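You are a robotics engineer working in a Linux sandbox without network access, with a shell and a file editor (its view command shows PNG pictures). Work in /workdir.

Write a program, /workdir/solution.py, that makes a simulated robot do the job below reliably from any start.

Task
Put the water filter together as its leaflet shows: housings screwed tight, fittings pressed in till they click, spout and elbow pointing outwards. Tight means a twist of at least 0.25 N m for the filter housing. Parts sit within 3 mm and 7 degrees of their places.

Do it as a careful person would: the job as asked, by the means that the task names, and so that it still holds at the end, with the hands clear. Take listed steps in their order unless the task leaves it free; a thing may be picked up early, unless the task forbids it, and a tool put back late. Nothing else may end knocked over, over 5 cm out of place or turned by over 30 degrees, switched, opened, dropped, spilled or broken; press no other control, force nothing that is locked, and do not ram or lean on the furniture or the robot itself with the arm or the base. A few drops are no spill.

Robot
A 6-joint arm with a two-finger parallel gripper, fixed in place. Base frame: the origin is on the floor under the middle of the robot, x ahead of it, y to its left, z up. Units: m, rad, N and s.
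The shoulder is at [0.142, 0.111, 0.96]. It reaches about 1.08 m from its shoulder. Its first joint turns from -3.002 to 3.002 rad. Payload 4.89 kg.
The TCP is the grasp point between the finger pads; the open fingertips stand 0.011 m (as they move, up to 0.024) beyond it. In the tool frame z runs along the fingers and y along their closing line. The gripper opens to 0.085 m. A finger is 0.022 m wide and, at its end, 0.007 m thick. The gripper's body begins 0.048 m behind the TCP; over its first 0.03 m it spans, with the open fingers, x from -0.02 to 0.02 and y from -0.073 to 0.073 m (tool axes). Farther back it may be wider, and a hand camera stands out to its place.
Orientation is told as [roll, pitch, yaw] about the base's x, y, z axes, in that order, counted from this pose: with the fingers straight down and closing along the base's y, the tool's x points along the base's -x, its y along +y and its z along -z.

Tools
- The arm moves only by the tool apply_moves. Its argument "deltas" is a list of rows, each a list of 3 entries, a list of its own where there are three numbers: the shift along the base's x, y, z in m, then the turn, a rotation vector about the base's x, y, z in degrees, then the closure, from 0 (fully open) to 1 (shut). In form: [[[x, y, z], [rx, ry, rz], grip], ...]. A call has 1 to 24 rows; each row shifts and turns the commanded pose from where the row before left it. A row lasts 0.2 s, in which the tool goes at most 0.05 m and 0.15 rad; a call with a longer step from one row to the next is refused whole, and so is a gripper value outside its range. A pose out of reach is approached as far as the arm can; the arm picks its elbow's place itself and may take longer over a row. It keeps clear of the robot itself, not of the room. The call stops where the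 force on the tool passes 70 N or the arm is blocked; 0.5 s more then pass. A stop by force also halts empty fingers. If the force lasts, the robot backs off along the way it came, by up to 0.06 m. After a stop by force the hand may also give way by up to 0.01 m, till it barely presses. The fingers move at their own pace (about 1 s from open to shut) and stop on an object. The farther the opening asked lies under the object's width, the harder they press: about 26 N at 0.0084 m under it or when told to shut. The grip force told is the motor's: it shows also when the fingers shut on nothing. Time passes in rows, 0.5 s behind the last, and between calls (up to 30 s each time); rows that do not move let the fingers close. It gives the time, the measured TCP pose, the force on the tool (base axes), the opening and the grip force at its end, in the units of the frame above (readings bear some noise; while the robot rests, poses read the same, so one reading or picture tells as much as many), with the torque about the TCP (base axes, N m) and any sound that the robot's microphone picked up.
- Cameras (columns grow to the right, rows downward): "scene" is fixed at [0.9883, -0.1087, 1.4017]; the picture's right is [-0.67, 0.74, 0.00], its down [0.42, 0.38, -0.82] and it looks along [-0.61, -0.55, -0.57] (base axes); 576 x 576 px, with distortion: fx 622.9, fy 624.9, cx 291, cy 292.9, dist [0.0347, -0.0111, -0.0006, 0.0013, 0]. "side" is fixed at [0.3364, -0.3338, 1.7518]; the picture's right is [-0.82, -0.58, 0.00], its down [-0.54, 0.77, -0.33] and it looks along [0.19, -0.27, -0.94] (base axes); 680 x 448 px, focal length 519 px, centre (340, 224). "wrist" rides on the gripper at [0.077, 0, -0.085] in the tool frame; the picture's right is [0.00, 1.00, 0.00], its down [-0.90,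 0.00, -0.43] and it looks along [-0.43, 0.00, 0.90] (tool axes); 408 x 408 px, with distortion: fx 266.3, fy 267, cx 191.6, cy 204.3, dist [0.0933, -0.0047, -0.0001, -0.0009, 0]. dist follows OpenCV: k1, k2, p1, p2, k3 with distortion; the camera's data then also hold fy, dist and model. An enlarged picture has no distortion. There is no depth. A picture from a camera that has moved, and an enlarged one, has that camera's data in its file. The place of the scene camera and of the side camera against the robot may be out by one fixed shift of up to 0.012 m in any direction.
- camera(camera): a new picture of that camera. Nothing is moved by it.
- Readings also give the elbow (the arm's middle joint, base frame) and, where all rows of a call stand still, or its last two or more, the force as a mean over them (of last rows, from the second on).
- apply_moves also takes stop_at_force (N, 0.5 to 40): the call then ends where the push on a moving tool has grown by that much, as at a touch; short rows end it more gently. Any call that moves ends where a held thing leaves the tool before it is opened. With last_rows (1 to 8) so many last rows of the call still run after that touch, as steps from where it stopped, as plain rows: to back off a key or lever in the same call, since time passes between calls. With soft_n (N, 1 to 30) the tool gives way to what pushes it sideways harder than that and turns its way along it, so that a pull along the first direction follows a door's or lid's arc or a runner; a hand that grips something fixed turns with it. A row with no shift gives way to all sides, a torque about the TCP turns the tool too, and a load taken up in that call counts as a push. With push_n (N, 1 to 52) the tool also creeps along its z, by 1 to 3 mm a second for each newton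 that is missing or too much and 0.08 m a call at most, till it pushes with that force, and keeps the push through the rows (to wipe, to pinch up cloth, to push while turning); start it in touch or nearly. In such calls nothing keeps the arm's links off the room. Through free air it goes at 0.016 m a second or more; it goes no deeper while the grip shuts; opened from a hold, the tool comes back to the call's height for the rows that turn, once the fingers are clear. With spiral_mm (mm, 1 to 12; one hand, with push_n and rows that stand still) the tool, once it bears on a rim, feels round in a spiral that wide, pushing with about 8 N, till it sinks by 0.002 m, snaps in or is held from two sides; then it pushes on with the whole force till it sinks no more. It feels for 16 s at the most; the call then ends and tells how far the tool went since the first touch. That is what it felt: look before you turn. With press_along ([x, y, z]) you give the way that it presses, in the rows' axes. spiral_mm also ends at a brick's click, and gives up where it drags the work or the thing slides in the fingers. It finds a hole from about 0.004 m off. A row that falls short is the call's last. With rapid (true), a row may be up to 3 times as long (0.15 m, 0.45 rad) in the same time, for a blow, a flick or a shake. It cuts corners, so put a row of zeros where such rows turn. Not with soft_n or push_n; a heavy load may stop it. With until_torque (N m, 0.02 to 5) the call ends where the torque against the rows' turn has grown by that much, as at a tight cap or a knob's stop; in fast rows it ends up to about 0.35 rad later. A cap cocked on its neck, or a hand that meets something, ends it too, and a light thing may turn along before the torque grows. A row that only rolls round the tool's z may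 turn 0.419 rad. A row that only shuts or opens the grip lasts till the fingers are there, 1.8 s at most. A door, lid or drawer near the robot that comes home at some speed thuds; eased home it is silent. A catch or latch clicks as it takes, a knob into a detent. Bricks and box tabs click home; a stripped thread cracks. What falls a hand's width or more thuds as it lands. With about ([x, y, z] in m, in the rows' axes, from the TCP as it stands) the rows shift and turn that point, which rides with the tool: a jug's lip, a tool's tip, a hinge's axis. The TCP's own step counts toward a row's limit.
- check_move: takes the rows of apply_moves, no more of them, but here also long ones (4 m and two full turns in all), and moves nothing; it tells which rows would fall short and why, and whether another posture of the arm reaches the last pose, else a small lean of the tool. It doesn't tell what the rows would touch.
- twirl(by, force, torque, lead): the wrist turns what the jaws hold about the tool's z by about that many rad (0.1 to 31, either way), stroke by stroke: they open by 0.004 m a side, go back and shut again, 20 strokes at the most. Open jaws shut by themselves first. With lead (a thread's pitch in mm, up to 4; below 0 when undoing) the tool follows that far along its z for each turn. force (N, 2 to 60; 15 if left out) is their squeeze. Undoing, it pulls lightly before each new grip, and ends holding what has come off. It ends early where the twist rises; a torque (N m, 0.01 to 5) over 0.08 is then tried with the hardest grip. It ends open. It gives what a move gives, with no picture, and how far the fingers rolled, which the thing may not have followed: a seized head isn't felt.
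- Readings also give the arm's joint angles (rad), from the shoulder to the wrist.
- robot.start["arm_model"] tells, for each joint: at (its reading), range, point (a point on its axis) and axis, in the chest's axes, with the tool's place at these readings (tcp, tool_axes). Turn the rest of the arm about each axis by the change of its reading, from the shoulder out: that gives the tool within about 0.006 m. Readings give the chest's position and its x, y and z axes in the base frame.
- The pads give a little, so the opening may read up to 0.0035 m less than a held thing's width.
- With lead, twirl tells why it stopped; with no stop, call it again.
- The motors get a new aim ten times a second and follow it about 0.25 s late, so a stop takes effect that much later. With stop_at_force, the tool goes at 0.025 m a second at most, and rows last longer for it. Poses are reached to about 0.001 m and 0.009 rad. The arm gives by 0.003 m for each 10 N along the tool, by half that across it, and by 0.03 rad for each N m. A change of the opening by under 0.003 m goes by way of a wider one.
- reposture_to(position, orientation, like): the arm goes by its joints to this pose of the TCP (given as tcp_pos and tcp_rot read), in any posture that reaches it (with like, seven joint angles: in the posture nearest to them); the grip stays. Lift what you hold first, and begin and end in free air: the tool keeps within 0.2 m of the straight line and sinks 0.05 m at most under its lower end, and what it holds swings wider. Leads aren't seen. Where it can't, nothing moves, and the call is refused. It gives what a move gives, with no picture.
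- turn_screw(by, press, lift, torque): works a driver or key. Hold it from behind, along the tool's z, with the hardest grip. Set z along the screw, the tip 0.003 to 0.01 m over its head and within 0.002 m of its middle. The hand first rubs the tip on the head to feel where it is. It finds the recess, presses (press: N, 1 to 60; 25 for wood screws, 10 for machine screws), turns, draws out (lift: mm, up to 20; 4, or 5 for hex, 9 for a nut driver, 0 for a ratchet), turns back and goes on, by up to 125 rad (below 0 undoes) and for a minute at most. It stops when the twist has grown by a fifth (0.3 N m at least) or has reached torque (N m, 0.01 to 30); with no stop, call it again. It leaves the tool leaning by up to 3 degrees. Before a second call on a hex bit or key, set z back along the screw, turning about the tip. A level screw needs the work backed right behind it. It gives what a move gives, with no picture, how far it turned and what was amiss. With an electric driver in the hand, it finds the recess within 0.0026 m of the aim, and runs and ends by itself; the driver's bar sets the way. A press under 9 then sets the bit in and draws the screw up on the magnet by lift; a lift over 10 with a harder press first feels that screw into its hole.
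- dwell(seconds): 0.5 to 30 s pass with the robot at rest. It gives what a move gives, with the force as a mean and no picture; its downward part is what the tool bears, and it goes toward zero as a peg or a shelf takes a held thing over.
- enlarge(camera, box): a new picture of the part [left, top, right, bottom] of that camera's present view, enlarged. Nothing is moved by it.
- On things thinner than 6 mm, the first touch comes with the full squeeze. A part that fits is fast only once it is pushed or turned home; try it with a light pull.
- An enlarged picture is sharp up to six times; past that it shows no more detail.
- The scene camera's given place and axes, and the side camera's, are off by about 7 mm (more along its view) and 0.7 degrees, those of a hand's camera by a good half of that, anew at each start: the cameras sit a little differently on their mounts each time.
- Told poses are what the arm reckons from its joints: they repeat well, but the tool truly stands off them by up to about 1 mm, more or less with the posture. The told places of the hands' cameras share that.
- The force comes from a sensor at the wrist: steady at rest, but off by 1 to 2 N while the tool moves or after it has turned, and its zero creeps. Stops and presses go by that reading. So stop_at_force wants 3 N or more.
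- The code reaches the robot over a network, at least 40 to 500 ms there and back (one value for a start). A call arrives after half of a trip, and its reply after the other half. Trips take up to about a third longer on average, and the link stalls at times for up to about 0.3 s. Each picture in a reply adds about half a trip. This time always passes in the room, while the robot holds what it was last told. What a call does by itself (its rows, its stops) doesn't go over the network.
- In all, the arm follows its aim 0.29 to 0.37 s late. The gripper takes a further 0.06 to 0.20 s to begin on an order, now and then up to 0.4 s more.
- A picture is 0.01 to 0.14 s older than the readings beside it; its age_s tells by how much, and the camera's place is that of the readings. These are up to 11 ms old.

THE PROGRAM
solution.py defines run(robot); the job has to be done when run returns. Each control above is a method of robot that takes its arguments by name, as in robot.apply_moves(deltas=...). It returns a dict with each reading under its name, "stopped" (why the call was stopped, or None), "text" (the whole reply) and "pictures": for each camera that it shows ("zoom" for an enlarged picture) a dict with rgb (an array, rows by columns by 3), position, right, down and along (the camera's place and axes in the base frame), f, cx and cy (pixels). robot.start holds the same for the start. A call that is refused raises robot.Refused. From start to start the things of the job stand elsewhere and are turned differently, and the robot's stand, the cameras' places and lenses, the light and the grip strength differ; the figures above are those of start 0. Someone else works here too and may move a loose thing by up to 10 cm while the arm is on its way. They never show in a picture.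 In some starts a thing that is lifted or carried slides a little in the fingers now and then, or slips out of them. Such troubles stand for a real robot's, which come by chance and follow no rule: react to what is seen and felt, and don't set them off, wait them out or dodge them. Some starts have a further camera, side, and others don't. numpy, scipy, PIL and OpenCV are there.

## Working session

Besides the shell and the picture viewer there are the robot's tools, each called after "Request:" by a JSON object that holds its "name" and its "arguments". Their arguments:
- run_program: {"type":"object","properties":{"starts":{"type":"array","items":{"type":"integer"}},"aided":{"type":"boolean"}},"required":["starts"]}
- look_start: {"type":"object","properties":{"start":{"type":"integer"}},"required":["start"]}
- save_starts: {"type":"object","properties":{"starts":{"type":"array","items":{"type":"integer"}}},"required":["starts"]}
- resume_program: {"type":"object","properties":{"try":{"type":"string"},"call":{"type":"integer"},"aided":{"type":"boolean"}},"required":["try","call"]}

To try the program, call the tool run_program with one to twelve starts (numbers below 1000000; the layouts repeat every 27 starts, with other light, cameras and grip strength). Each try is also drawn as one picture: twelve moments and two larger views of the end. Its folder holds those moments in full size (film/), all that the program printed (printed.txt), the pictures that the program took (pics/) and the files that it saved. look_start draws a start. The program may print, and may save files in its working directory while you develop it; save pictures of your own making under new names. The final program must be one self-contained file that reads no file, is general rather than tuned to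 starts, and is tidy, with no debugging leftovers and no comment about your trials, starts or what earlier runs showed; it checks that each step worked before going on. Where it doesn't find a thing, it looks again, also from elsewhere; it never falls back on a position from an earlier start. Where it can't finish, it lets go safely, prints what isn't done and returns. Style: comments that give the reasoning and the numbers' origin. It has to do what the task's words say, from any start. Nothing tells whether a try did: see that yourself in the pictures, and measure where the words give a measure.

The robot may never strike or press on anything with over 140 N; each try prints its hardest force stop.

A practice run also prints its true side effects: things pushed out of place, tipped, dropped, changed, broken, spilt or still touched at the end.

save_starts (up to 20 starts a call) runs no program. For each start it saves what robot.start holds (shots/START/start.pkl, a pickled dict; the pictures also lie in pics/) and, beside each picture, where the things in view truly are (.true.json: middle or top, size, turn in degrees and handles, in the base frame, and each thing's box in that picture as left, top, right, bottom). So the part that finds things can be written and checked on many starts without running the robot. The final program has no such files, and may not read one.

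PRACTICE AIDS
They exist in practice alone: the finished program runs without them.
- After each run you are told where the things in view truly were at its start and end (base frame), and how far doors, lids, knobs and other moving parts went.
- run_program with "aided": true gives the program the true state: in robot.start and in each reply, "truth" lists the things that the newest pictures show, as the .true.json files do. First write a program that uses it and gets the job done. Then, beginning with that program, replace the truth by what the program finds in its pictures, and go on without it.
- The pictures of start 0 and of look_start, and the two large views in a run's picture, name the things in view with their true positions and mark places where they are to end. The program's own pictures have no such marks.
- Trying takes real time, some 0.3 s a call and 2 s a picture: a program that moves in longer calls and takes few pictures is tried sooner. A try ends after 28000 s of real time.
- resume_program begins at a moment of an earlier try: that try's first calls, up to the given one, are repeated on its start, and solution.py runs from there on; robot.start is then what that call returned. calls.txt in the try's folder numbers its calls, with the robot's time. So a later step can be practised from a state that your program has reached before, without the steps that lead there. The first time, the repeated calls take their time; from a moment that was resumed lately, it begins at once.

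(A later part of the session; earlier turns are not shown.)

```bash
cd /workdir/dev; cat p3_arm.py
```

```text
# --------------------------------------------------------------------------
# The hand and the arm
# --------------------------------------------------------------------------

FULL_OPEN = 0.0853
DOWN = np.diag([-1.0, 1.0, -1.0, 1.0])  # the tool's axes with the fingers straight down
# The hand camera in the tool frame, as the task gives it: its columns are the
# picture's right, its down and its line of sight.
CAMERA = frame((0.077, 0, -0.0844), pitch=-25.44 * DEG) @ frame(yaw=90 * DEG)
PAD_HALF, PAD_LENGTH = 11 * MM, 37.5 * MM
# Two lamps hang on the wall over the leaflet. To the touch each is a ball of 0.175 m,
# to which 0.035 m are added because their place is reckoned from the rack's.
LAMP_AT, LAMP_RADIUS = (-0.21, 0.555, 0.56), 0.21


def fingertip(opening):
    """How far the fingertips stand beyond the TCP. They swing on links of 57 mm,
    from 24 mm when shut to 11 mm when open."""
    return 24 * MM - (57 * MM - math.sqrt((57 * MM) ** 2 - (opening / 2 - 5.5 * MM) ** 2))


def finger_pieces(opening):
    """Corner points (mm) of one finger, and the (y, z) ends of its two links."""
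    inner, tip = opening / 2 / MM, fingertip(opening) / MM
    driver = (np.interp(opening, (0, 0.043, 0.085), (55, 63, 64)),
              np.interp(opening, (0, 0.043, 0.085), (-64, -74, -86)))
    knuckle, heel = (inner + 6, tip - 43), (inner + 21, tip - 50)
    return inner, tip, [(knuckle, (12.7, -78), 13), (heel, driver, 7), (knuckle, heel, 7)]


@lru_cache(maxsize=None)
def hand_balls(opening):
    """The hand as balls (x, y, z, radius) in the tool frame, measured from
    pictures. The bulky pieces carry a margin of 3 mm in their radius."""
    inner, tip, links = finger_pieces(opening)
    across = (-11, -5.5, 0, 5.5, 11)
    pieces = [(lattice(across, (inner, inner + 7.5), tip - np.arange(0, 38, 6.2)), 0),
              (lattice(across, (inner + 13.5,), tip - np.arange(6, 44, 6.2)), 0)]
    for start, end, half in links:
        pieces += [(lattice((-half, 0, half), (y,), (z,)), 8)
                   for y, z in np.linspace(start, end, 3 if start[1] - end[1] < 10 else 6)]
    pieces += [(points * (1, -1, 1), radius) for points, radius in pieces]
    pieces += [(lattice((-12, 0, 12), (-16, -8, 0, 8, 16), (-53,)), 4),  # palm
               (lattice((-10, 10), (-30, 30), (-70, -84)), 12),
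               (circle(30, -105, count=12), 11),
               (lattice((0,), (0,), range(-135, -261, -25)), 43),  # body and flange
               (lattice((-54, -42), (-16, 0, 16), (-86, -103, -120)), 6),  # cable box
               (lattice((50, 62), (0,), (-108,)), 11),  # camera and its bracket
               (place(CAMERA, lattice((-11, 0, 11), (-11, 0, 11), (-24, -12, -1))), 6)]
    return np.vstack([np.column_stack([points, np.full(len(points), radius * MM)])
                      for points, radius in pieces])


@lru_cache(maxsize=None)
def sweep(width, play, back=0.0):
    """The hand's balls when it grips that width, is open by the play, and has backed out."""
    opened = hand_balls(width + 2 * play)
    return np.unique(np.vstack([hand_balls(width), opened, opened - (0, 0, back, 0)]), axis=0)


@lru_cache(maxsize=None)
def hand_solids(opening):
    """The fingers and their links as solids, for what they hide from the camera."""
    inner, tip, links = finger_pieces(opening)
    pieces = [lattice((-12, 12), (inner + 0.5, inner + 14), (tip + 1, tip - 45))]
    pieces += [np.vstack([lattice((-half - 7, half + 7), (y - 6, y + 7), (z - 7, z + 7))
                          for y, z in (start, end)]) for start, end, half in links]
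    return [Solid(points * (1, side, 1)) for points in pieces for side in (1, -1)]


class Linkage:
    """Closed-form kinematics of the arm, in the posture that it starts in: three
    parallel joints in an upright plane, then two wrist joints."""

    def __init__(self, start):
        model = start['arm_model']
        points = np.array(model['point']) + start['chest position']
        side, forward = np.array(model['axis'][1]), -np.array(model['axis'][5])
        tcp = np.add(model['tcp'], start['chest position'])
        self.shoulder = points[0]
        flat = [point - side * ((point - points[0]) @ side) for point in points]
        self.upper, self.fore = norm(flat[3] - flat[1]), norm(flat[4] - flat[3])
        self.offset = (points[5] - points[0]) @ side
        self.neck = (points[6] - points[5]) @ forward
        self.hand = (tcp - points[5]) @ np.array(model['tool_axes'])[:, 2]
        self.limits = np.delete(np.array(model['range']), 2, axis=0) + (0.08, -0.08)
        # check_move reports the robot's own body beyond these, and the hand meeting the
        # forearm. A straighter elbow gives way too easily, and the wrist is singular at 0.
        self.limits[[0, 2, 4]] = (-1.8, 1.9), (0.2, 2.45), (0.35, 2.5)
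        self.lamp = None

    def joints(self, pose):
        """The joint angles for a tool pose, or None if it is out of reach."""
        along = pose[:3, 2]
        wrist = pose[:3, 3] - self.hand * along - self.shoulder
        distance = math.hypot(wrist[0], wrist[1])
        if distance < 0.25:
            return None
        pan = heading(wrist) - math.asin(self.offset / distance)
        c, s = math.cos(pan), math.sin(pan)
        ahead, aside = along[0] * c + along[1] * s, along[1] * c - along[0] * s
        pitch = math.atan2(-ahead, -along[2])
        x = wrist[0] * c + wrist[1] * s - self.neck * math.cos(pitch)
        z = wrist[2] + self.neck * math.sin(pitch)
        bend = (x * x + z * z - self.upper ** 2 - self.fore ** 2) / (2 * self.upper * self.fore)
        if abs(bend) > 1:
            return None
        elbow = math.acos(bend)
        lift = math.atan2(x, z) - math.atan2(self.fore * math.sin(elbow), self.upper + self.fore * bend)
        neck = np.array([c * math.cos(pitch), s * math.cos(pitch), -math.sin(pitch)])
        roll = math.atan2(neck @ pose[:3, 1], -neck @ pose[:3, 0])
        return np.array([pan, lift, elbow, lift + elbow - pitch, math.acos(aside), roll])

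    def margin(self, pose, angles):
        """How far a posture lies inside its limits. check_move also has the arm meet the
        body where the upper arm leans back (the sooner the more it is turned left), where
        the forearm ends low and near, and where the tool is drawn far in. The wrist and
        the hand, as balls of 0.09 m, keep off the lamps, which reach upwards from `lamp`."""
        if angles is None:
            return -math.inf
        pan, lift, elbow = angles[:3]
        out = self.upper * math.sin(lift) + self.fore * math.sin(lift + elbow)
        up = self.upper * math.cos(lift) + self.fore * math.cos(lift + elbow)
        margins = [(angles - self.limits[:, 0]).min(), (self.limits[:, 1] - angles).min(),
                   lift + 0.42 - 0.22 * max(0.0, pan), math.hypot(out, up + 0.2) - 0.325,
                   norm((pose[:3, 3] - self.shoulder)[:2]) - 0.27]
        if self.lamp is not None:
            for back in (0.085, self.hand):
                x, y, z = pose[:3, 3] - back * pose[:3, 2] - self.lamp
                margins.append(math.hypot(x, y, min(z, 0)) - LAMP_RADIUS - 0.09)
        return min(margins)

    def allowed(self, pose, least=0.0):
        """As joints(), but None also where the margin is under `least`."""
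        angles = self.joints(pose)
        return angles if self.margin(pose, angles) >= least else None

    def skeleton(self, angles):
        """The elbow, the forearm's end, the wrist's first bend, and two axes."""
        pan, lift, elbow, wrist = angles[:4]
        ahead = np.array([math.cos(pan), math.sin(pan), 0])
        side = np.array([-ahead[1], ahead[0], 0])
        joint = self.shoulder + self.upper * (ahead * math.sin(lift) + UP * math.cos(lift))
        end = joint + self.fore * (ahead * math.sin(lift + elbow) + UP * math.cos(lift + elbow))
        neck = ahead * math.cos(lift + elbow - wrist) - UP * math.sin(lift + elbow - wrist)
        return joint, end, end + self.offset * side, side, neck

    def pose(self, angles):
        _, _, bend, side, neck = self.skeleton(angles)
        along = side * math.cos(angles[4]) - np.cross(neck, side) * math.sin(angles[4])
        across = np.cross(neck, along) * math.sin(angles[5]) - neck * math.cos(angles[5])
        pose = frame(bend + self.neck * neck + self.hand * along)
        pose[:3, :3] = np.column_stack([across, np.cross(along, across), along])
        return pose

    def balls(self, angles):
        """The forearm and wrist as balls: links of 40 mm radius, with 12 mm to spare."""
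        joint, end, bend, side, neck = self.skeleton(angles)
        points = np.vstack([np.linspace(joint, end, 9), np.linspace(end - 0.015 * side, bend, 5),
                            np.linspace(bend - 0.012 * neck, bend + self.neck * neck, 4)])
        return np.column_stack([points, np.full(len(points), 52 * MM)])


class Obstacles:
    """Things on the bench as upright columns with rounded box footprints. Nothing
    overhangs in this model, so a pose that is free stays free when raised."""

    def __init__(self):
        self.rows, self.owners = [], []

    def add(self, pose, half_x, half_y, radius, top, bore=0.0, owner=None):
        yaw = heading(pose[:3, 0])
        self.rows.append((pose[0, 3], pose[1, 3], math.cos(yaw), math.sin(yaw),
                          half_x, half_y, radius, top, bore))
        self.owners.append(owner)

    def add_thing(self, thing):
        for solid in thing.kind.solids:
            points = place(thing.pose, solid.points)
            top = points[:, 2].max()
            if solid.axis is not None and abs(thing.pose[2, :3] @ solid.axis) > 0.98:
                middle = place(thing.pose, solid.centre)
                radius = norm((points - middle)[:, :2], axis=1).max()
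                self.add(frame(middle), 0, 0, radius, top, solid.bore, thing)
            else:
                (x, y), size, angle = cv2.minAreaRect((points[:, :2] / MM).astype(np.float32))
                self.add(at_mm(x, y, yaw=angle * DEG), size[0] * MM / 2, size[1] * MM / 2, 0, top,
                         owner=thing)

    @cached_property
    def table(self):
        return np.array(self.rows, np.float32).reshape(-1, 9)

    def outside(self, points, near=slice(None)):
        """For each column and point, how far the point lies beside it and over it."""
        x, y, cos, sin, half_x, half_y, radius, top, bore = self.table[near].T[:, :, None]
        points = points.astype(np.float32)
        dx, dy = points[:, 0] - x, points[:, 1] - y
        u, v = np.abs(dx * cos + dy * sin) - half_x, np.abs(dy * cos - dx * sin) - half_y
        out = np.hypot(np.maximum(u, 0), np.maximum(v, 0)) + np.minimum(np.maximum(u, v), 0)
        return np.where(bore > 0, np.maximum(out - radius, bore - out), out - radius), points[:, 2] - top

    def gaps(self, balls):
        """The least distance of the balls from each column, up to 40 mm."""
        x, y, _, _, half_x, half_y, radius, top, _ = self.table.T
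        low = (balls[:, :3] - balls[:, 3:]).min(axis=0) - 40 * MM
        high = (balls[:, :3] + balls[:, 3:]).max(axis=0) + 40 * MM
        size = np.hypot(half_x, half_y) + radius
        near = ((top > low[2]) & (x + size > low[0]) & (x - size < high[0])
                & (y + size > low[1]) & (y - size < high[1]))
        gaps = np.full(len(top), 40 * MM)
        if near.any():
            out, over = self.outside(balls, near)
            distance = (np.hypot(np.maximum(out, 0), np.maximum(over, 0))
                        + np.minimum(np.maximum(out, over), 0) - balls[:, 3])
            gaps[near] = np.minimum(distance.min(axis=1), 40 * MM)
        return gaps

    def gap(self, balls):
        return self.gaps(balls).min(initial=40 * MM)

    def sunk(self, points):
        """How far each point would have to rise to rest on the bench or on a column that
        it is well (3 mm) within."""
        out, over = self.outside(points)
        return np.maximum(np.where(out < -3 * MM, -over, -1).max(axis=0), TABLE - points[:, 2])


def moved_balls(pose, balls):
    return np.column_stack([place(pose, balls[:, :3]), balls[:, 3]])


def over_table(balls):
    return (balls[:, 2] - balls[:, 3]).min() - TABLE


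class Arm:
    """Moves the robot and keeps track of the tool's pose.

    The tool follows commanded steps more closely (0.3 mm) than its readings
    tell (0.5 mm), so the pose is the sum of the steps, set right by each hand
    picture, whose camera pose is the finest reading there is."""

    def __init__(self, robot):
        self.robot, self.reply = robot, robot.start
        self.linkage = Linkage(robot.start)
        self.pose = self.measured()
        self.closure = 0.0
        self.mount, self.gains = np.eye(4), np.ones(3)
        self.heard = ''

    def measured(self):
        pose = frame(self.reply['tcp_pos'])
        pose[:3, :3] = Rotation.from_euler('xyz', self.reply['tcp_rot']).as_matrix()
        return pose @ DOWN

    @property
    def opening(self):
        return round(self.reply['opening'], 3)

    def take(self, reply):
        """Note a reply and return why its call was stopped, or None. After a stop the
        arm's own aim is where it stands."""
        self.reply = reply
        self.heard += ' ' + str(reply.get('heard', ''))
        fell_short = 'out of reach' in reply['text']
        if reply['stopped'] or fell_short:
            self.pose = self.measured()
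        if fell_short and not reply['stopped']:
            raise Trouble('the arm does not reach there')
        return reply['stopped']

    def follow(self, poses, **options):
        """Go through the poses, a row each. Returns why it stopped, or None."""
        for first in range(0, len(poses), 24):
            rows = []
            for pose in poses[first:first + 24]:
                rows.append([(pose[:3, 3] - self.pose[:3, 3]).tolist(),
                             (turn_between(self.pose, pose) / DEG).tolist(), self.closure])
                self.pose = pose
            stopped = self.take(self.robot.apply_moves(deltas=rows, **options))
            if stopped:
                return stopped
        return None

    @staticmethod
    def line(start, end, stride=40 * MM):
        """Rows along a straight line, within the limits of 0.05 m and 0.15 rad."""
        shift, turn = end[:3, 3] - start[:3, 3], turn_between(start, end)
        count = math.ceil(max(norm(shift) / stride, norm(turn) / 0.148, 0.5))
        return [twist(shift * k / count, turn * k / count, start[:3, 3]) @ start
                for k in range(1, count + 1)]

    def swing(self, first, last):
        """Rows along a straight line in joint space, which never leaves the reach."""
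        count = 1
        while True:
            poses = [self.linkage.pose(angles) for angles in np.linspace(first, last, count + 1)]
            worst = max(max(norm(b[:3, 3] - a[:3, 3]) / 0.047, norm(turn_between(a, b)) / 0.142)
                        for a, b in zip(poses, poses[1:]))
            if worst <= 1:
                return poses[1:]
            count = max(count + 1, int(count * worst))

    def move(self, pose, stride=40 * MM):
        stopped = self.follow(self.line(self.pose, pose, stride))
        if stopped:
            raise Trouble(stopped)

    def feel(self, pose, force, stride=2 * MM):
        """Go straight towards a pose until the push grows by `force`; True if it did.
        The arm stops 0.25 s late, which adds about 4 N for each millimetre of stride."""
        return bool(self.follow(self.line(self.pose, pose, stride) + [pose] * 2, stop_at_force=force))

    def set_opening(self, opening):
        """Set the opening that the fingers go to with the next rows."""
        self.closure = float(np.clip(1 - opening / FULL_OPEN, 0, 1))

    def fingers(self, opening):
        self.set_opening(opening)
        self.follow([self.pose])

    def body(self, pose, angles, load):
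        """Balls of the hand with its load, and of the arm."""
        return moved_balls(pose, load), self.linkage.balls(angles)

    def raised(self, pose, z):
        """The pose at the height z and its joint angles, moved in or out as far as
        the arm's reach needs it."""
        linkage = self.linkage
        inwards = unit((linkage.shoulder - pose[:3, 3]) * (1, 1, 0))
        least = np.clip(linkage.margin(pose, linkage.joints(pose)), -1, 0) - 0.01
        for pull in sorted(np.arange(-15, 21) * 10 * MM, key=abs):
            high = shifted(pose, (z - pose[2, 3]) * UP + pull * inwards)
            angles = linkage.allowed(high, least)
            if angles is not None:
                return high, angles
        return None, None

    def route(self, goal, obstacles, load, wary=None):
        """Rows that go up, across and down to the goal, no higher than it takes to
        keep 15 mm from everything, or None. `wary` holds further obstacles that
        count only on the way across."""
        def gap(pose, *sets):
            angles = self.linkage.allowed(pose, least)
            if angles is None:
                return -1.0
            hand, arm = self.body(pose, angles, load)
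            return min(over_table(hand), *(found.gap(balls) for found in sets for balls in (hand, arm)))

        def upright_or_free(low, high):
            return (norm((high - low)[:2, 3]) < 1 * MM
                    or all(gap(pose, obstacles) > min(3 * MM, gap(low, obstacles) - 0.5 * MM)
                           for pose in self.line(low, high, 15 * MM)))

        start = self.pose
        # The ends may lie a little outside the limits; the way between them no farther.
        margins = [self.linkage.margin(end, self.linkage.joints(end)) for end in (start, goal)]
        least = np.clip(min(margins), -1, 0) - 0.02
        for z in np.arange(min(start[2, 3], goal[2, 3]), 1.25, 15 * MM):
            (rise, first), (drop, last) = (self.raised(end, max(z, end[2, 3])) for end in (start, goal))
            if rise is None or drop is None:
                continue
            across = self.swing(first, last)
            checks = [rise, drop] + [self.linkage.pose(angles)
                                     for angles in np.linspace(first, last, 2 * len(across) + 1)]
            if (all(gap(pose, obstacles, wary or obstacles) >= 15 * MM for pose in checks)
                    and upright_or_free(start, rise) and upright_or_free(goal, drop)):
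                # Rows of rest keep the lagging arm from cutting corners, and let it settle.
                up = self.line(start, rise) + [rise] if rise[2, 3] - start[2, 3] > 2 * MM else []
                down = [drop] + self.line(drop, goal) if drop[2, 3] - goal[2, 3] > 2 * MM else []
                rows = (up + across + down)[:-1] + [goal] * 3
                return [pose for a, b in zip([start] + rows, rows) for pose in self.line(a, b, 0.0495)]
        return None

    def enlarged(self, x, y, half):
        box = [int(x - half), int(y - half), int(x + half), int(y + half)]
        return self.robot.enlarge(camera='wrist', box=box)['pictures']['zoom']

    def picture(self, target=None, span=None):
        """A hand picture `span` wide about a target. With no span it is the whole
        view, pieced together from four enlarged quarters for their finer detail."""
        lens = self.robot.start['pictures']['wrist']
        size = lens['rgb'].shape[0]
        if span is None:
            half = size // 4 + 3
            picture = mosaic([self.enlarged(x, y, half) for x in (half, size - half) for y in (half, size - half)])
        else:
            local = place(inv(self.pose @ CAMERA @ self.mount), target)
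            middle = np.array([lens['cx'], lens['cy']]) + lens['f'] * local[:2] / local[2]
            half = int(np.clip(lens['f'] * span / local[2], size / 6, size) / 2)
            picture = self.enlarged(*np.clip(middle, half, size - half).astype(int), half)
        view = View(picture, self.mount, self.gains)
        self.pose = view.told @ inv(CAMERA)
        view.hand = [(solid, self.pose) for solid in hand_solids(self.opening)]
        return view
```

```bash
cd /workdir/dev; cat p4_a_bench.py
```

```text
# --------------------------------------------------------------------------
# The bench: where everything is
# --------------------------------------------------------------------------

# The loose things, tall ones first since they hide the others.
LOOSE = [HOUSING] * 3 + list(CARTRIDGES.values()) + [BLOCK, SPOUT, METER, VALVE, STOPPER, ELBOW] \
    + [BUNG] * 3 + [SEAL] * 3
MOVED_BY = 0.10  # how far someone else may move a loose thing
# The workplace in the rack's frame (mm), with +y towards the base: the spots to look
# at, which cover the mat and its rim, and the usual place of the board of rods.
SURVEY = ((-330, 50), (-330, 280), (-50, 300), (230, 280), (230, 50), (-50, 30))
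RODS_AT = (-388, 198)
# What the other jobs keep beside the mat, as (x range, y range, top).
FURNITURE = [((-900, -470), (-80, 700), 70), ((-455, -405), (15, 75), 22), ((410, 900), (-80, 700), 170)]
# The x ranges in which the leaflets may stand. They lean back from y = 390 on.
LEAFLETS, LEAFLET_FOOT = ((-900, -430), (-350, 225), (400, 900)), 390
# A true thing's support is over 0.5 in nearly all views, a false one's under 0.4.
# A close-up of a part in its true rest mostly gives 0.7 and more.
CLEAR, FOUND, GONE = 0.65, 0.42, 0.25


class Bench:
    """Keeps the poses of the fixtures and of all loose things up to date."""

    def __init__(self, arm):
        self.arm = arm
        self.base, self.rack, self.rods = Thing(BASE), Thing(RACK), Thing(RODS)
        self.things = [Thing(kind) for kind in LOOSE]
        self.block = self.things[LOOSE.index(BLOCK)]
        self.held = None
        self.refuted = []  # (kind, spot) where a close look showed no such thing
        self.mishaps = []  # tool poses that have led to trouble with the present part

    def known(self, without=()):
        return [thing for thing in [self.base, self.rack, self.rods] + self.things
                if thing.pose is not None and thing is not self.held and thing not in without]

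    def lost(self):
        return [thing for thing in self.things if thing.pose is None]

    def loose(self):
        return [thing for thing in self.known() if thing in self.things and not thing.mounted]

    def neighbours(self, thing, spot):
        """The other loose parts within the hand's width of a spot, nearest first."""
        near = [other for other in self.loose() if other is not thing and other.kind.grips
                and norm((other.centre - spot)[:2]) < 0.13]
        return sorted(near, key=lambda other: norm((other.centre - spot)[:2]))

    def on_top(self, thing, pose):
        """The loose parts that lie on or over a part at that pose."""
        found = []
        for other in self.neighbours(thing, pose[:3, 3]):
            column = Obstacles()
            column.add_thing(other)
            # A seal on its way up catches under any head that it so much as grazes.
            least = 1 * MM if thing.kind is SEAL and other.kind.stem else -1.5 * MM
            if other.heights[1] > pose[2, 3] and column.gap(moved_balls(pose, thing.kind.balls)) < least:
                found.append(other)
        return found

    # ---- Moving about

    def furniture(self):
        """Boxes for what stands round the mat, with the leaflets as flights of steps.
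        A part that lies level with a leaflet shows that the leaflet ends before it."""
        boxes = list(FURNITURE)
        for left, right in LEAFLETS:
            for thing in self.loose():
                x, y, _ = place(inv(self.rack.pose) @ thing.pose, thing.kind.solids[0].points).T / MM
                if y.max() > LEAFLET_FOOT + 15 and left < x.mean() < right:
                    left, right = (left, x.min() - 20) if x.mean() > (left + right) / 2 else (x.max() + 20, right)
            boxes += [((left, right), (LEAFLET_FOOT + 15 * k, 700), 30 + 30 * k) for k in range(9)]
        return boxes

    def obstacles(self, without=()):
        """All that is known to be in the hand's way."""
        found = Obstacles()
        for thing in self.known(without):
            found.add_thing(thing)
        if self.rack.pose is not None:
            for (x0, x1), (y0, y1), top in self.furniture():
                found.add(self.rack.pose @ at_mm((x0 + x1) / 2, (y0 + y1) / 2),
                          (x1 - x0) / 2 * MM, (y1 - y0) / 2 * MM, 0, TABLE + top * MM)
        return found

    def whereabouts(self, moved_by=0.0):
        """Where the loose things could be if someone has moved them that far. A lost
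        thing could be anywhere, even on a fixture, so it counts as a blanket."""
        found = Obstacles()
        for thing in self.loose():
            if thing.kind is not SPOUT:
                found.add(frame(thing.centre), 0, 0, moved_by + 30 * MM, thing.heights[1])
        for thing in self.lost():
            found.add(frame(), 1.5, 1.5, 0, TABLE + BLOCK_TOP * MM + thing.kind.height)
        return found

    def way(self, pose, load=None):
        """Rows to a pose, if possible above all that may have been moved, or None."""
        load = hand_balls(self.arm.opening) if load is None else load
        obstacles = self.obstacles()
        for wary in (self.whereabouts(MOVED_BY), self.whereabouts(), None):
            rows = self.arm.route(pose, obstacles, load, wary)
            if rows:
                return rows
        return None

    def go(self, pose, load=None):
        rows = self.way(pose, load)
        stopped = self.arm.follow(rows) if rows else 'found no free way for the arm'
        if stopped:
            raise Trouble(stopped)

    def viewpoints(self, target, distance, slant, unlike):
        """Free tool poses that show a target from that distance, best first. The
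        line of sight should be `slant` off the vertical, and the camera should be
        turned otherwise than in the views `unlike`. Until it is known where the wall
        and its lamps are, the hand stays on the near side of the target."""
        linkage = self.arm.linkage
        now, away = linkage.joints(self.arm.pose), unit((target - linkage.shoulder) * (1, 1, 0))
        ranked = []
        for yaw, pitch in itertools.product(range(0, 360, 15), (37, 25, 12, 0, -12, -25)):
            tool = frame(yaw=yaw * DEG, pitch=pitch * DEG) @ DOWN
            camera = tool @ CAMERA
            sight = camera[:3, :3] @ unit(np.array([0, -0.2, 1]))  # clear of the fingers
            tool = shifted(tool, target - distance * sight - camera[:3, 3])
            angles = linkage.allowed(tool)
            if angles is not None and (linkage.lamp is not None or (tool[:3, 3] - target) @ away < 30 * MM):
                alike = sum(max(0, 0.35 + 0.65 * camera[:3, 0] @ view.axes[:, 0]) ** 2 for view in unlike)
                cost = (abs(math.acos(-sight[2]) - slant) + 0.4 * alike
                        + (0.05 * np.abs(angles - now).max() if now is not None else 0))
                ranked.append((cost, len(ranked), tool, angles))
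        obstacles, blanket, hand = self.obstacles(), self.whereabouts(), hand_balls(self.arm.opening)
        for _, _, tool, angles in sorted(ranked):
            balls = np.vstack(self.arm.body(tool, angles, hand))
            if min(obstacles.gap(balls), blanket.gap(balls), over_table(balls)) > 20 * MM:
                yield tool

    def look(self, target, distance, span=None, slant=0.0, unlike=(), at=None):
        """A picture of a target, `span` wide if that is given, from where most of the
        thing `at` shows. Where no viewpoint is free, it is taken from farther off."""
        others = self.cover(target, [at])
        for least, far in itertools.product((0.7, 0), distance * np.array([1, 1.2, 1.45, 1.75, 2.1])):
            for tool in itertools.islice(self.viewpoints(target, far, slant, unlike), 40):
                if at and 1 - hidden((tool @ CAMERA)[:3, 3], place(at.pose, at.kind.balls[:, :3]),
                                     others).mean() < least:
                    continue
                if self.way(tool):
                    self.go(tool)
                    return self.arm.picture(target, span)
        raise Trouble('found no viewpoint')

    # ---- The first look round

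    def guess_base(self):
        """Where the fixed cameras see the base, or else the spot they are aimed at."""
        pictures = self.arm.robot.start['pictures']
        views = [View(pictures[name]) for name in ('scene', 'side') if name in pictures]
        for view in views:
            pose = find_base(view)
            if pose is not None:
                return pose[:3, 3]
        return views[0].on_level(views[0].middle, TABLE)

    def find_fixtures(self):
        """Find the base and the rack from high up; returns the views taken."""
        guess = self.guess_base()
        for spot in np.vstack([guess, guess + circle(200, 0, count=6)]):
            views = [self.look(spot, 0.48)]
            self.base.pose = find_base(views[0])
            if self.base.pose is not None:
                break
        else:
            raise Trouble('found no filter base')
        for _ in range(4):
            views.append(self.look(self.base.pose[:3, 3], 0.48, unlike=views))
            self.rack.pose = find_rack(views, self.base.pose)
            if self.rack.pose is not None:
                self.arm.linkage.lamp = place(self.rack.pose, LAMP_AT)
                return views
        raise Trouble('found no rack')

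    def survey_views(self, shift=(0, 0), distance=0.40):
        views = []
        for spot in np.add(SURVEY, shift):
            views.append(self.look(place(self.rack.pose, (*spot * MM, 0)), distance, unlike=views[-1:]))
        return views

    def tune_camera(self, views):
        arm = self.arm
        arm.mount, self.base.pose = calibrate(views, self.base.pose, posed(self.loose()))
        for view in views:
            view.correct(arm.mount, view.gains)
        arm.gains = white_gains(views, self.base.pose)
        for view in views:
            view.correct(arm.mount, arm.gains)
        self.rack.pose = self.weigh(views, RACK, self.rack.pose, [self.rack], span=25 * MM)[1]

    def explore(self):
        """Find everything, and calibrate the hand camera on the base."""
        views = self.find_fixtures() + self.survey_views()
        self.tune_camera(views)
        usual = self.rack.pose @ at_mm(*RODS_AT)
        score, self.rods.pose = self.weigh(views, RODS, usual, span=50 * MM)
        if score < GONE:
            self.rods.pose = usual
        self.search(self.whole_plan(views), closely=False)
        # Views from nearer by tell a shift of the camera from a tilt.
        near = []
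        for _ in range(3):
            near.append(self.look(self.base.centre, 0.22, slant=15 * DEG, unlike=near))
        self.tune_camera(views + near)
        self.search(self.whole_plan(views))
        self.recover()

    def follow_base(self):
        """Find the base anew, since it is free to slide, and take the mounted parts along."""
        base, views = self.base, []
        for _ in range(2):
            views.append(self.look(base.centre, 0.27, 0.33, 12 * DEG, views, base))
        score, pose = self.weigh(views, BASE, base.pose, [base], span=20 * MM)
        if score < FOUND:
            views.append(self.look(base.centre, 0.40))
            seed = find_base(views[-1])
            score, pose = self.weigh(views, BASE, base.pose if seed is None else seed, [base], span=20 * MM)
        if score > FOUND:
            motion = pose @ inv(base.pose)
            for thing in [base] + [thing for thing in self.things if thing.mounted]:
                thing.pose = motion @ thing.pose

    # ---- Finding things

    def cover(self, spot, without=()):
        """The solids that may hide something at a spot, from up to 55 degrees off the vertical."""
        return posed(thing for thing in self.known(without) if norm((thing.centre - spot)[:2])
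                     < thing.kind.radius + max(0.12, 1.4 * (thing.heights[1] - spot[2])))

    def weigh(self, views, kind, seed, without=(), sigma=ON_FLAT, span=4 * MM):
        """The support for a thing near a seed pose and its fitted pose, from the
        views that show it best."""
        middle = place(seed, kind.centre)
        others = self.cover(middle, without)
        shares = [outline(view, kind, seed, others)[2] * view.scale(middle) ** 0.3
                  if view.inside(view.project(middle), -20) else 0 for view in views]
        chosen = [views[index] for index in np.argsort(shares)[::-1][:4] if shares[index] > 0.4 * max(shares)]
        if not chosen:
            return 0.0, seed
        pose = slide(chosen[0], kind, seed, span, others)[1]
        pose = refine(chosen, kind, pose, sigma, others, (6, 4, 3, 2))
        return support(chosen, kind, pose, others), pose

    def sunk(self, kind, pose):
        """Points of a thing at a pose, and how deep they would be in the bench or a fixture.
        The stem of a standing part is left out, since it may be in a hole."""
        fixtures = Obstacles()
        for thing in self.known([thing for thing in self.loose() if thing is not self.block]):
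            fixtures.add_thing(thing)
        points = kind.balls[:, :3]
        if kind.stem and stands(pose):
            points = np.vstack([points[points[:, 2] > kind.stem], kind.stem * UP])
        points = place(pose, points)
        return points, fixtures.sunk(points)

    def propped(self, kind, pose):
        """How a long thing would lie if one end of it is on a low fixture: tipped so that
        all of it is borne and its middle is as low as can be. A list of one pose, or none."""
        points, depths = self.sunk(kind, pose)
        if not 3 * MM < depths.max() < (BLOCK_TOP + 5) * MM:
            return []
        middle = points.mean(axis=0)
        plane = np.column_stack([np.ones(len(points)), (points - middle)[:, :2]])
        rise, along_x, along_y = linprog((1, 0, 0), -plane, -depths, bounds=(-0.4, 0.4)).x
        return [twist(rise * UP, (along_y, -along_x, 0), middle) @ pose]

    def lodgings(self, kind, pose):
        """The poses in which a thing that seems to rest there on the bench may truly
        be: on the bench, on a fixture, or hung by its shoulder in a hole or on an edge."""
        pose = shifted(pose, (TABLE - place(pose, kind.points)[:, 2].min()) * UP)
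        if kind.radius > 40 * MM and abs(pose[2, 2]) < 0.5:
            return [pose] + self.propped(kind, pose)
        for fixture in self.known([thing for thing in self.things if thing is not self.block]):
            half_x, half_y, top = fixture.kind.solids[0].points.max(axis=0)
            x, y, _ = place(inv(fixture.pose), place(pose, kind.centre))
            outside = max(abs(x) - half_x, abs(y) - half_y)
            if outside > 12 * MM or fixture.kind is kind:
                continue
            if kind is BLOCK or fixture is self.base and any(
                    math.hypot(x / MM - u, y / MM - v) < radius
                    for sites, radius in ((NECKS, 24), (PORTS, 13)) for u, v in sites.values()):
                return []
            lifts = [lift for lift, may in ((0.0, outside > -4 * MM), (top, outside < 4 * MM)) if may]
            if kind.stem and tilt(pose) < 0.1 and (outside > 0 or fixture is not self.base):
                lifts.append(top - kind.stem)
            return [shifted(pose, lift * UP) for lift in lifts]
        return [pose]

    def candidates(self, plan, kind, count, without=()):
        """(support, pose) of the likeliest things of a kind in a plan, best first."""
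        attitudes = kind.attitudes[kind is SPOUT:]  # the spout cannot stand by itself
        seeds = [pose for attitude in attitudes for seed in plan.seeds(kind, attitude, count)
                 for pose in self.lodgings(kind, seed)]
        found = [self.weigh(plan.views, kind, seed, without) for seed in seeds]
        if kind is SPOUT and self.block.pose is not None:
            turns = [self.block.pose @ at_mm(0, 0, BLOCK_TOP - STEM, yaw * DEG) for yaw in range(0, 360, 8)]
            turns.sort(key=lambda pose: -sum(slide(view, kind, pose, 5 * MM)[0] for view in plan.views))
            found += [self.weigh(plan.views, kind, pose, without, LEANING, 0) for pose in turns[:5]]
        return sorted(found, key=lambda entry: -entry[0])

    def strays(self, views, kind):
        """(support, pose) of the likeliest places where a thing may have fallen on the base,
        best first. There it can lean at any slant, on the bench, the plate, a neck or a cartridge."""
        pitches = range(0, 91 if kind is SEAL or kind in CARTRIDGES.values() else 181, 30)
        attitudes = [(pitch, 0) for pitch in pitches] if kind.is_round else [
            (pitch, roll) for pitch in range(-90, 91, 45) for roll in range(0, 360, 45) if abs(pitch) < 90 or not roll]
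        found = []
        for level in (0, PLATE_TOP, 45) + (NECK_TOP + CARTRIDGE_TOP - 5,) * (kind is BUNG):
            plan = Plan(views, self.base.pose @ at_mm(0, 0, level), 0.16 + kind.radius, 0.09 + kind.radius)
            found += [self.weigh(views, kind, seed, sigma=FREE) for attitude in attitudes
                      for seed in plan.seeds(kind, attitude, 1 + LOOSE.count(kind)) if not self.taken(kind, seed, slack=12 * MM)]
        return sorted((entry for entry in found if not self.taken(kind, entry[1])), key=lambda entry: -entry[0])

    def whole_plan(self, views):
        return Plan(views, self.rack.pose @ at_mm(-60, 170), 0.50, 0.28)

    def taken(self, kind, pose, without=(), slack=6 * MM):
        """Whether something else is known to be at a pose. What seems to stand on its head
        over a hole of the rack has the same outline as what hangs in that hole."""
        if kind.grips and self.sunk(kind, pose)[1].max() > slack:
            return True
        middle = place(pose, kind.centre)
        x, y, _ = place(inv(self.rack.pose), middle) / MM
        if tilt(pose) > 160 * DEG and any(math.hypot(x - hole, y) < 4 for hole in WIDE_HOLES + NARROW_HOLES):
            return True
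        if any(x0 < x < x1 and y0 < y < y1 for (x0, x1), (y0, y1), _ in FURNITURE):
            return True
        for thing in self.known([self.base, self.rack, self.rods, *without]):
            nested = kind is not thing.kind and ({kind, thing.kind} & {SEAL, BLOCK, SPOUT}
                                                 or kind is HOUSING and thing.mounted)
            if not nested and norm(thing.centre - middle) < 0.45 * (kind.radius + thing.kind.radius):
                return True
        return False

    def search(self, plan, closely=True, fallen=False):
        """Give the lost things the best places that a plan shows for them. `closely`
        takes in doubtful places too, and has every place stand up to a close look.
        The spout always gets one: it is the tallest part and the faintest."""
        for kind in dict.fromkeys(thing.kind for thing in self.lost()):
            wanted = [thing for thing in self.lost() if thing.kind is kind]
            places = self.candidates(plan, kind, 3 + LOOSE.count(kind))
            clear = [pose for score, pose in places if score > CLEAR and not self.taken(kind, pose)]
            if fallen and kind.grips and not clear:
                places = sorted(places + self.strays(plan.views, kind)[:6], key=lambda entry: -entry[0])
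            for score, pose in places:
                middle = place(pose, kind.centre)
                refuted = any(other is kind and norm(spot - middle) < 12 * MM for other, spot in self.refuted)
                if wanted and score > (GONE if closely and not refuted else FOUND) and not self.taken(kind, pose):
                    wanted[-1].pose = self.study(Thing(kind, pose)) if closely or kind is SPOUT else pose
                    if wanted[-1].pose is None:
                        self.refuted.append((kind, middle))
                    else:
                        wanted.pop()

    def check(self, views):
        """Mark as lost the loose things that the views should show but do not, and return
        them. One that has been missed twice is taken to be just hard to see."""
        missing = []
        for thing in self.loose():
            others = self.cover(thing.centre, [thing])
            showing = [view for view in views if view.inside(view.project(thing.centre))
                       and unit(view.eye - thing.centre)[2] > math.cos(55 * DEG)
                       and outline(view, thing.kind, thing.pose, others)[2] > 0.6]
            if showing and thing.missed < 2 and self.weigh(showing, thing.kind, thing.pose, [thing])[0] < GONE:
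                thing.was_at, thing.pose = thing.centre, None
                thing.missed += 1
                missing.append(thing)
        return missing

    def recover(self, needed=None):
        """Find whatever has newly got lost or is `needed`: about its last place, then all
        over the bench, then from other viewpoints. A fall may have upset its neighbours."""
        if not any(thing.was_at is not None or needed in (None, thing.kind) for thing in self.lost()):
            return
        for thing in self.lost():
            if thing.pose is None and thing.was_at is not None:
                spot, views = np.append(thing.was_at[:2], TABLE), []
                for _ in range(2):
                    views.append(self.look(spot, 0.30, slant=12 * DEG, unlike=views))
                self.check(views)
                self.search(Plan(views, frame(spot), 0.17, 0.17), fallen=True)
        for shift, distance in (((-60, 40), 0.36), ((60, -50), 0.33), ((0, 0), 0.33)):
            if self.lost():
                views = self.survey_views(shift, distance)
                self.check(views)
                self.search(self.whole_plan(views), fallen=True)
        for thing in self.lost():
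            thing.was_at = None
        self.refuted = []

    def confirm(self, thing):
        thing.was_at, thing.pose = thing.centre, self.study(thing)
        if thing.pose is None:
            raise Trouble(f'the {thing.kind.name} is not where it was')

    def guesses(self, views, thing):
        """(support, pose) from trying each rest at each turn, about where a thing seems to be."""
        kind, others, found = thing.kind, self.cover(thing.centre, [thing]), []
        for rest in kind.rests:
            yaws = [0] if kind.is_round and abs(rest[2, 2]) > 0.99 else range(0, 360, 20)
            tries = [slide(view, kind, pose, 12 * MM, others) for yaw in yaws for view in views
                     for pose in self.lodgings(kind, frame(thing.centre, yaw * DEG) @ rest)]
            tries.sort(key=lambda entry: -entry[0])
            found += [self.weigh(views, kind, pose, [thing]) for _, pose in tries[:4]]
        return found

    def leanings(self, views, thing):
        """(support, pose) from tipping a tall thing every way about the rim of its hole."""
        kind = thing.kind
        rim, yaw = place(thing.pose, kind.stem * UP), heading(thing.pose[:3, 0])
        tries = [twist(turn=(x * DEG, y * DEG, 0), about=rim) @ frame(rim - kind.stem * UP, yaw + turn * DEG)
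                 for x, y in itertools.product(range(-12, 13, 3), repeat=2) if math.hypot(x, y) < 13
                 for turn in (-10, 0, 10)]
        tries.sort(key=lambda pose: -sum(slide(view, kind, pose, 2 * MM)[0] for view in views))
        return [self.weigh(views, kind, pose, [thing], LEANING, 0) for pose in tries[:4]]

    def study(self, thing):
        """A thing's exact pose from two close-ups, or None if they do not show it there."""
        kind, middle = thing.kind, thing.centre
        span, views = 2.6 * kind.radius + 40 * MM, []
        for _ in range(2):
            views.append(self.look(middle, 0.19 + kind.radius, span, 22 * DEG, views, at=thing))
        plan = Plan(views, frame((*middle[:2], thing.heights[0])), 0.5 * span, 0.5 * span, span / 110)

        def possible(entries):
            return sorted((entry for entry in entries if not self.taken(kind, entry[1], [thing])
                           and norm(place(entry[1], kind.centre) - middle) < kind.radius + 15 * MM),
                          key=lambda entry: -entry[0])

        found = possible(self.candidates(plan, kind, 2, [thing]) + [self.weigh(views, kind, thing.pose, [thing])])
        if kind is SPOUT and stands(thing.pose):
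            found += self.leanings(views, thing)
        elif not found or found[0][0] < CLEAR:
            found += self.guesses(views, thing)
        # It may also lean on something, if that explains the pictures clearly better.
        for _, flat in possible(found)[:4]:
            in_hole = kind is SPOUT and stands(flat)
            score, pose = self.weigh(views, kind, flat, [thing], LEANING if in_hole else PROPPED, 0)
            before, after = place(flat, kind.points)[:, 2], place(pose, kind.points)[:, 2]
            if in_hole or all(abs(flat[2, 2] - rest[2, 2]) > 1e-5 for rest in kind.rests):
                found.append((score, pose))
            elif np.abs(after - before).max() > 2.5 * MM and after.min() > TABLE - 1 * MM:
                found.append((score - 0.06, pose))
        return next((pose for score, pose in possible(found) if score > FOUND), None)
```

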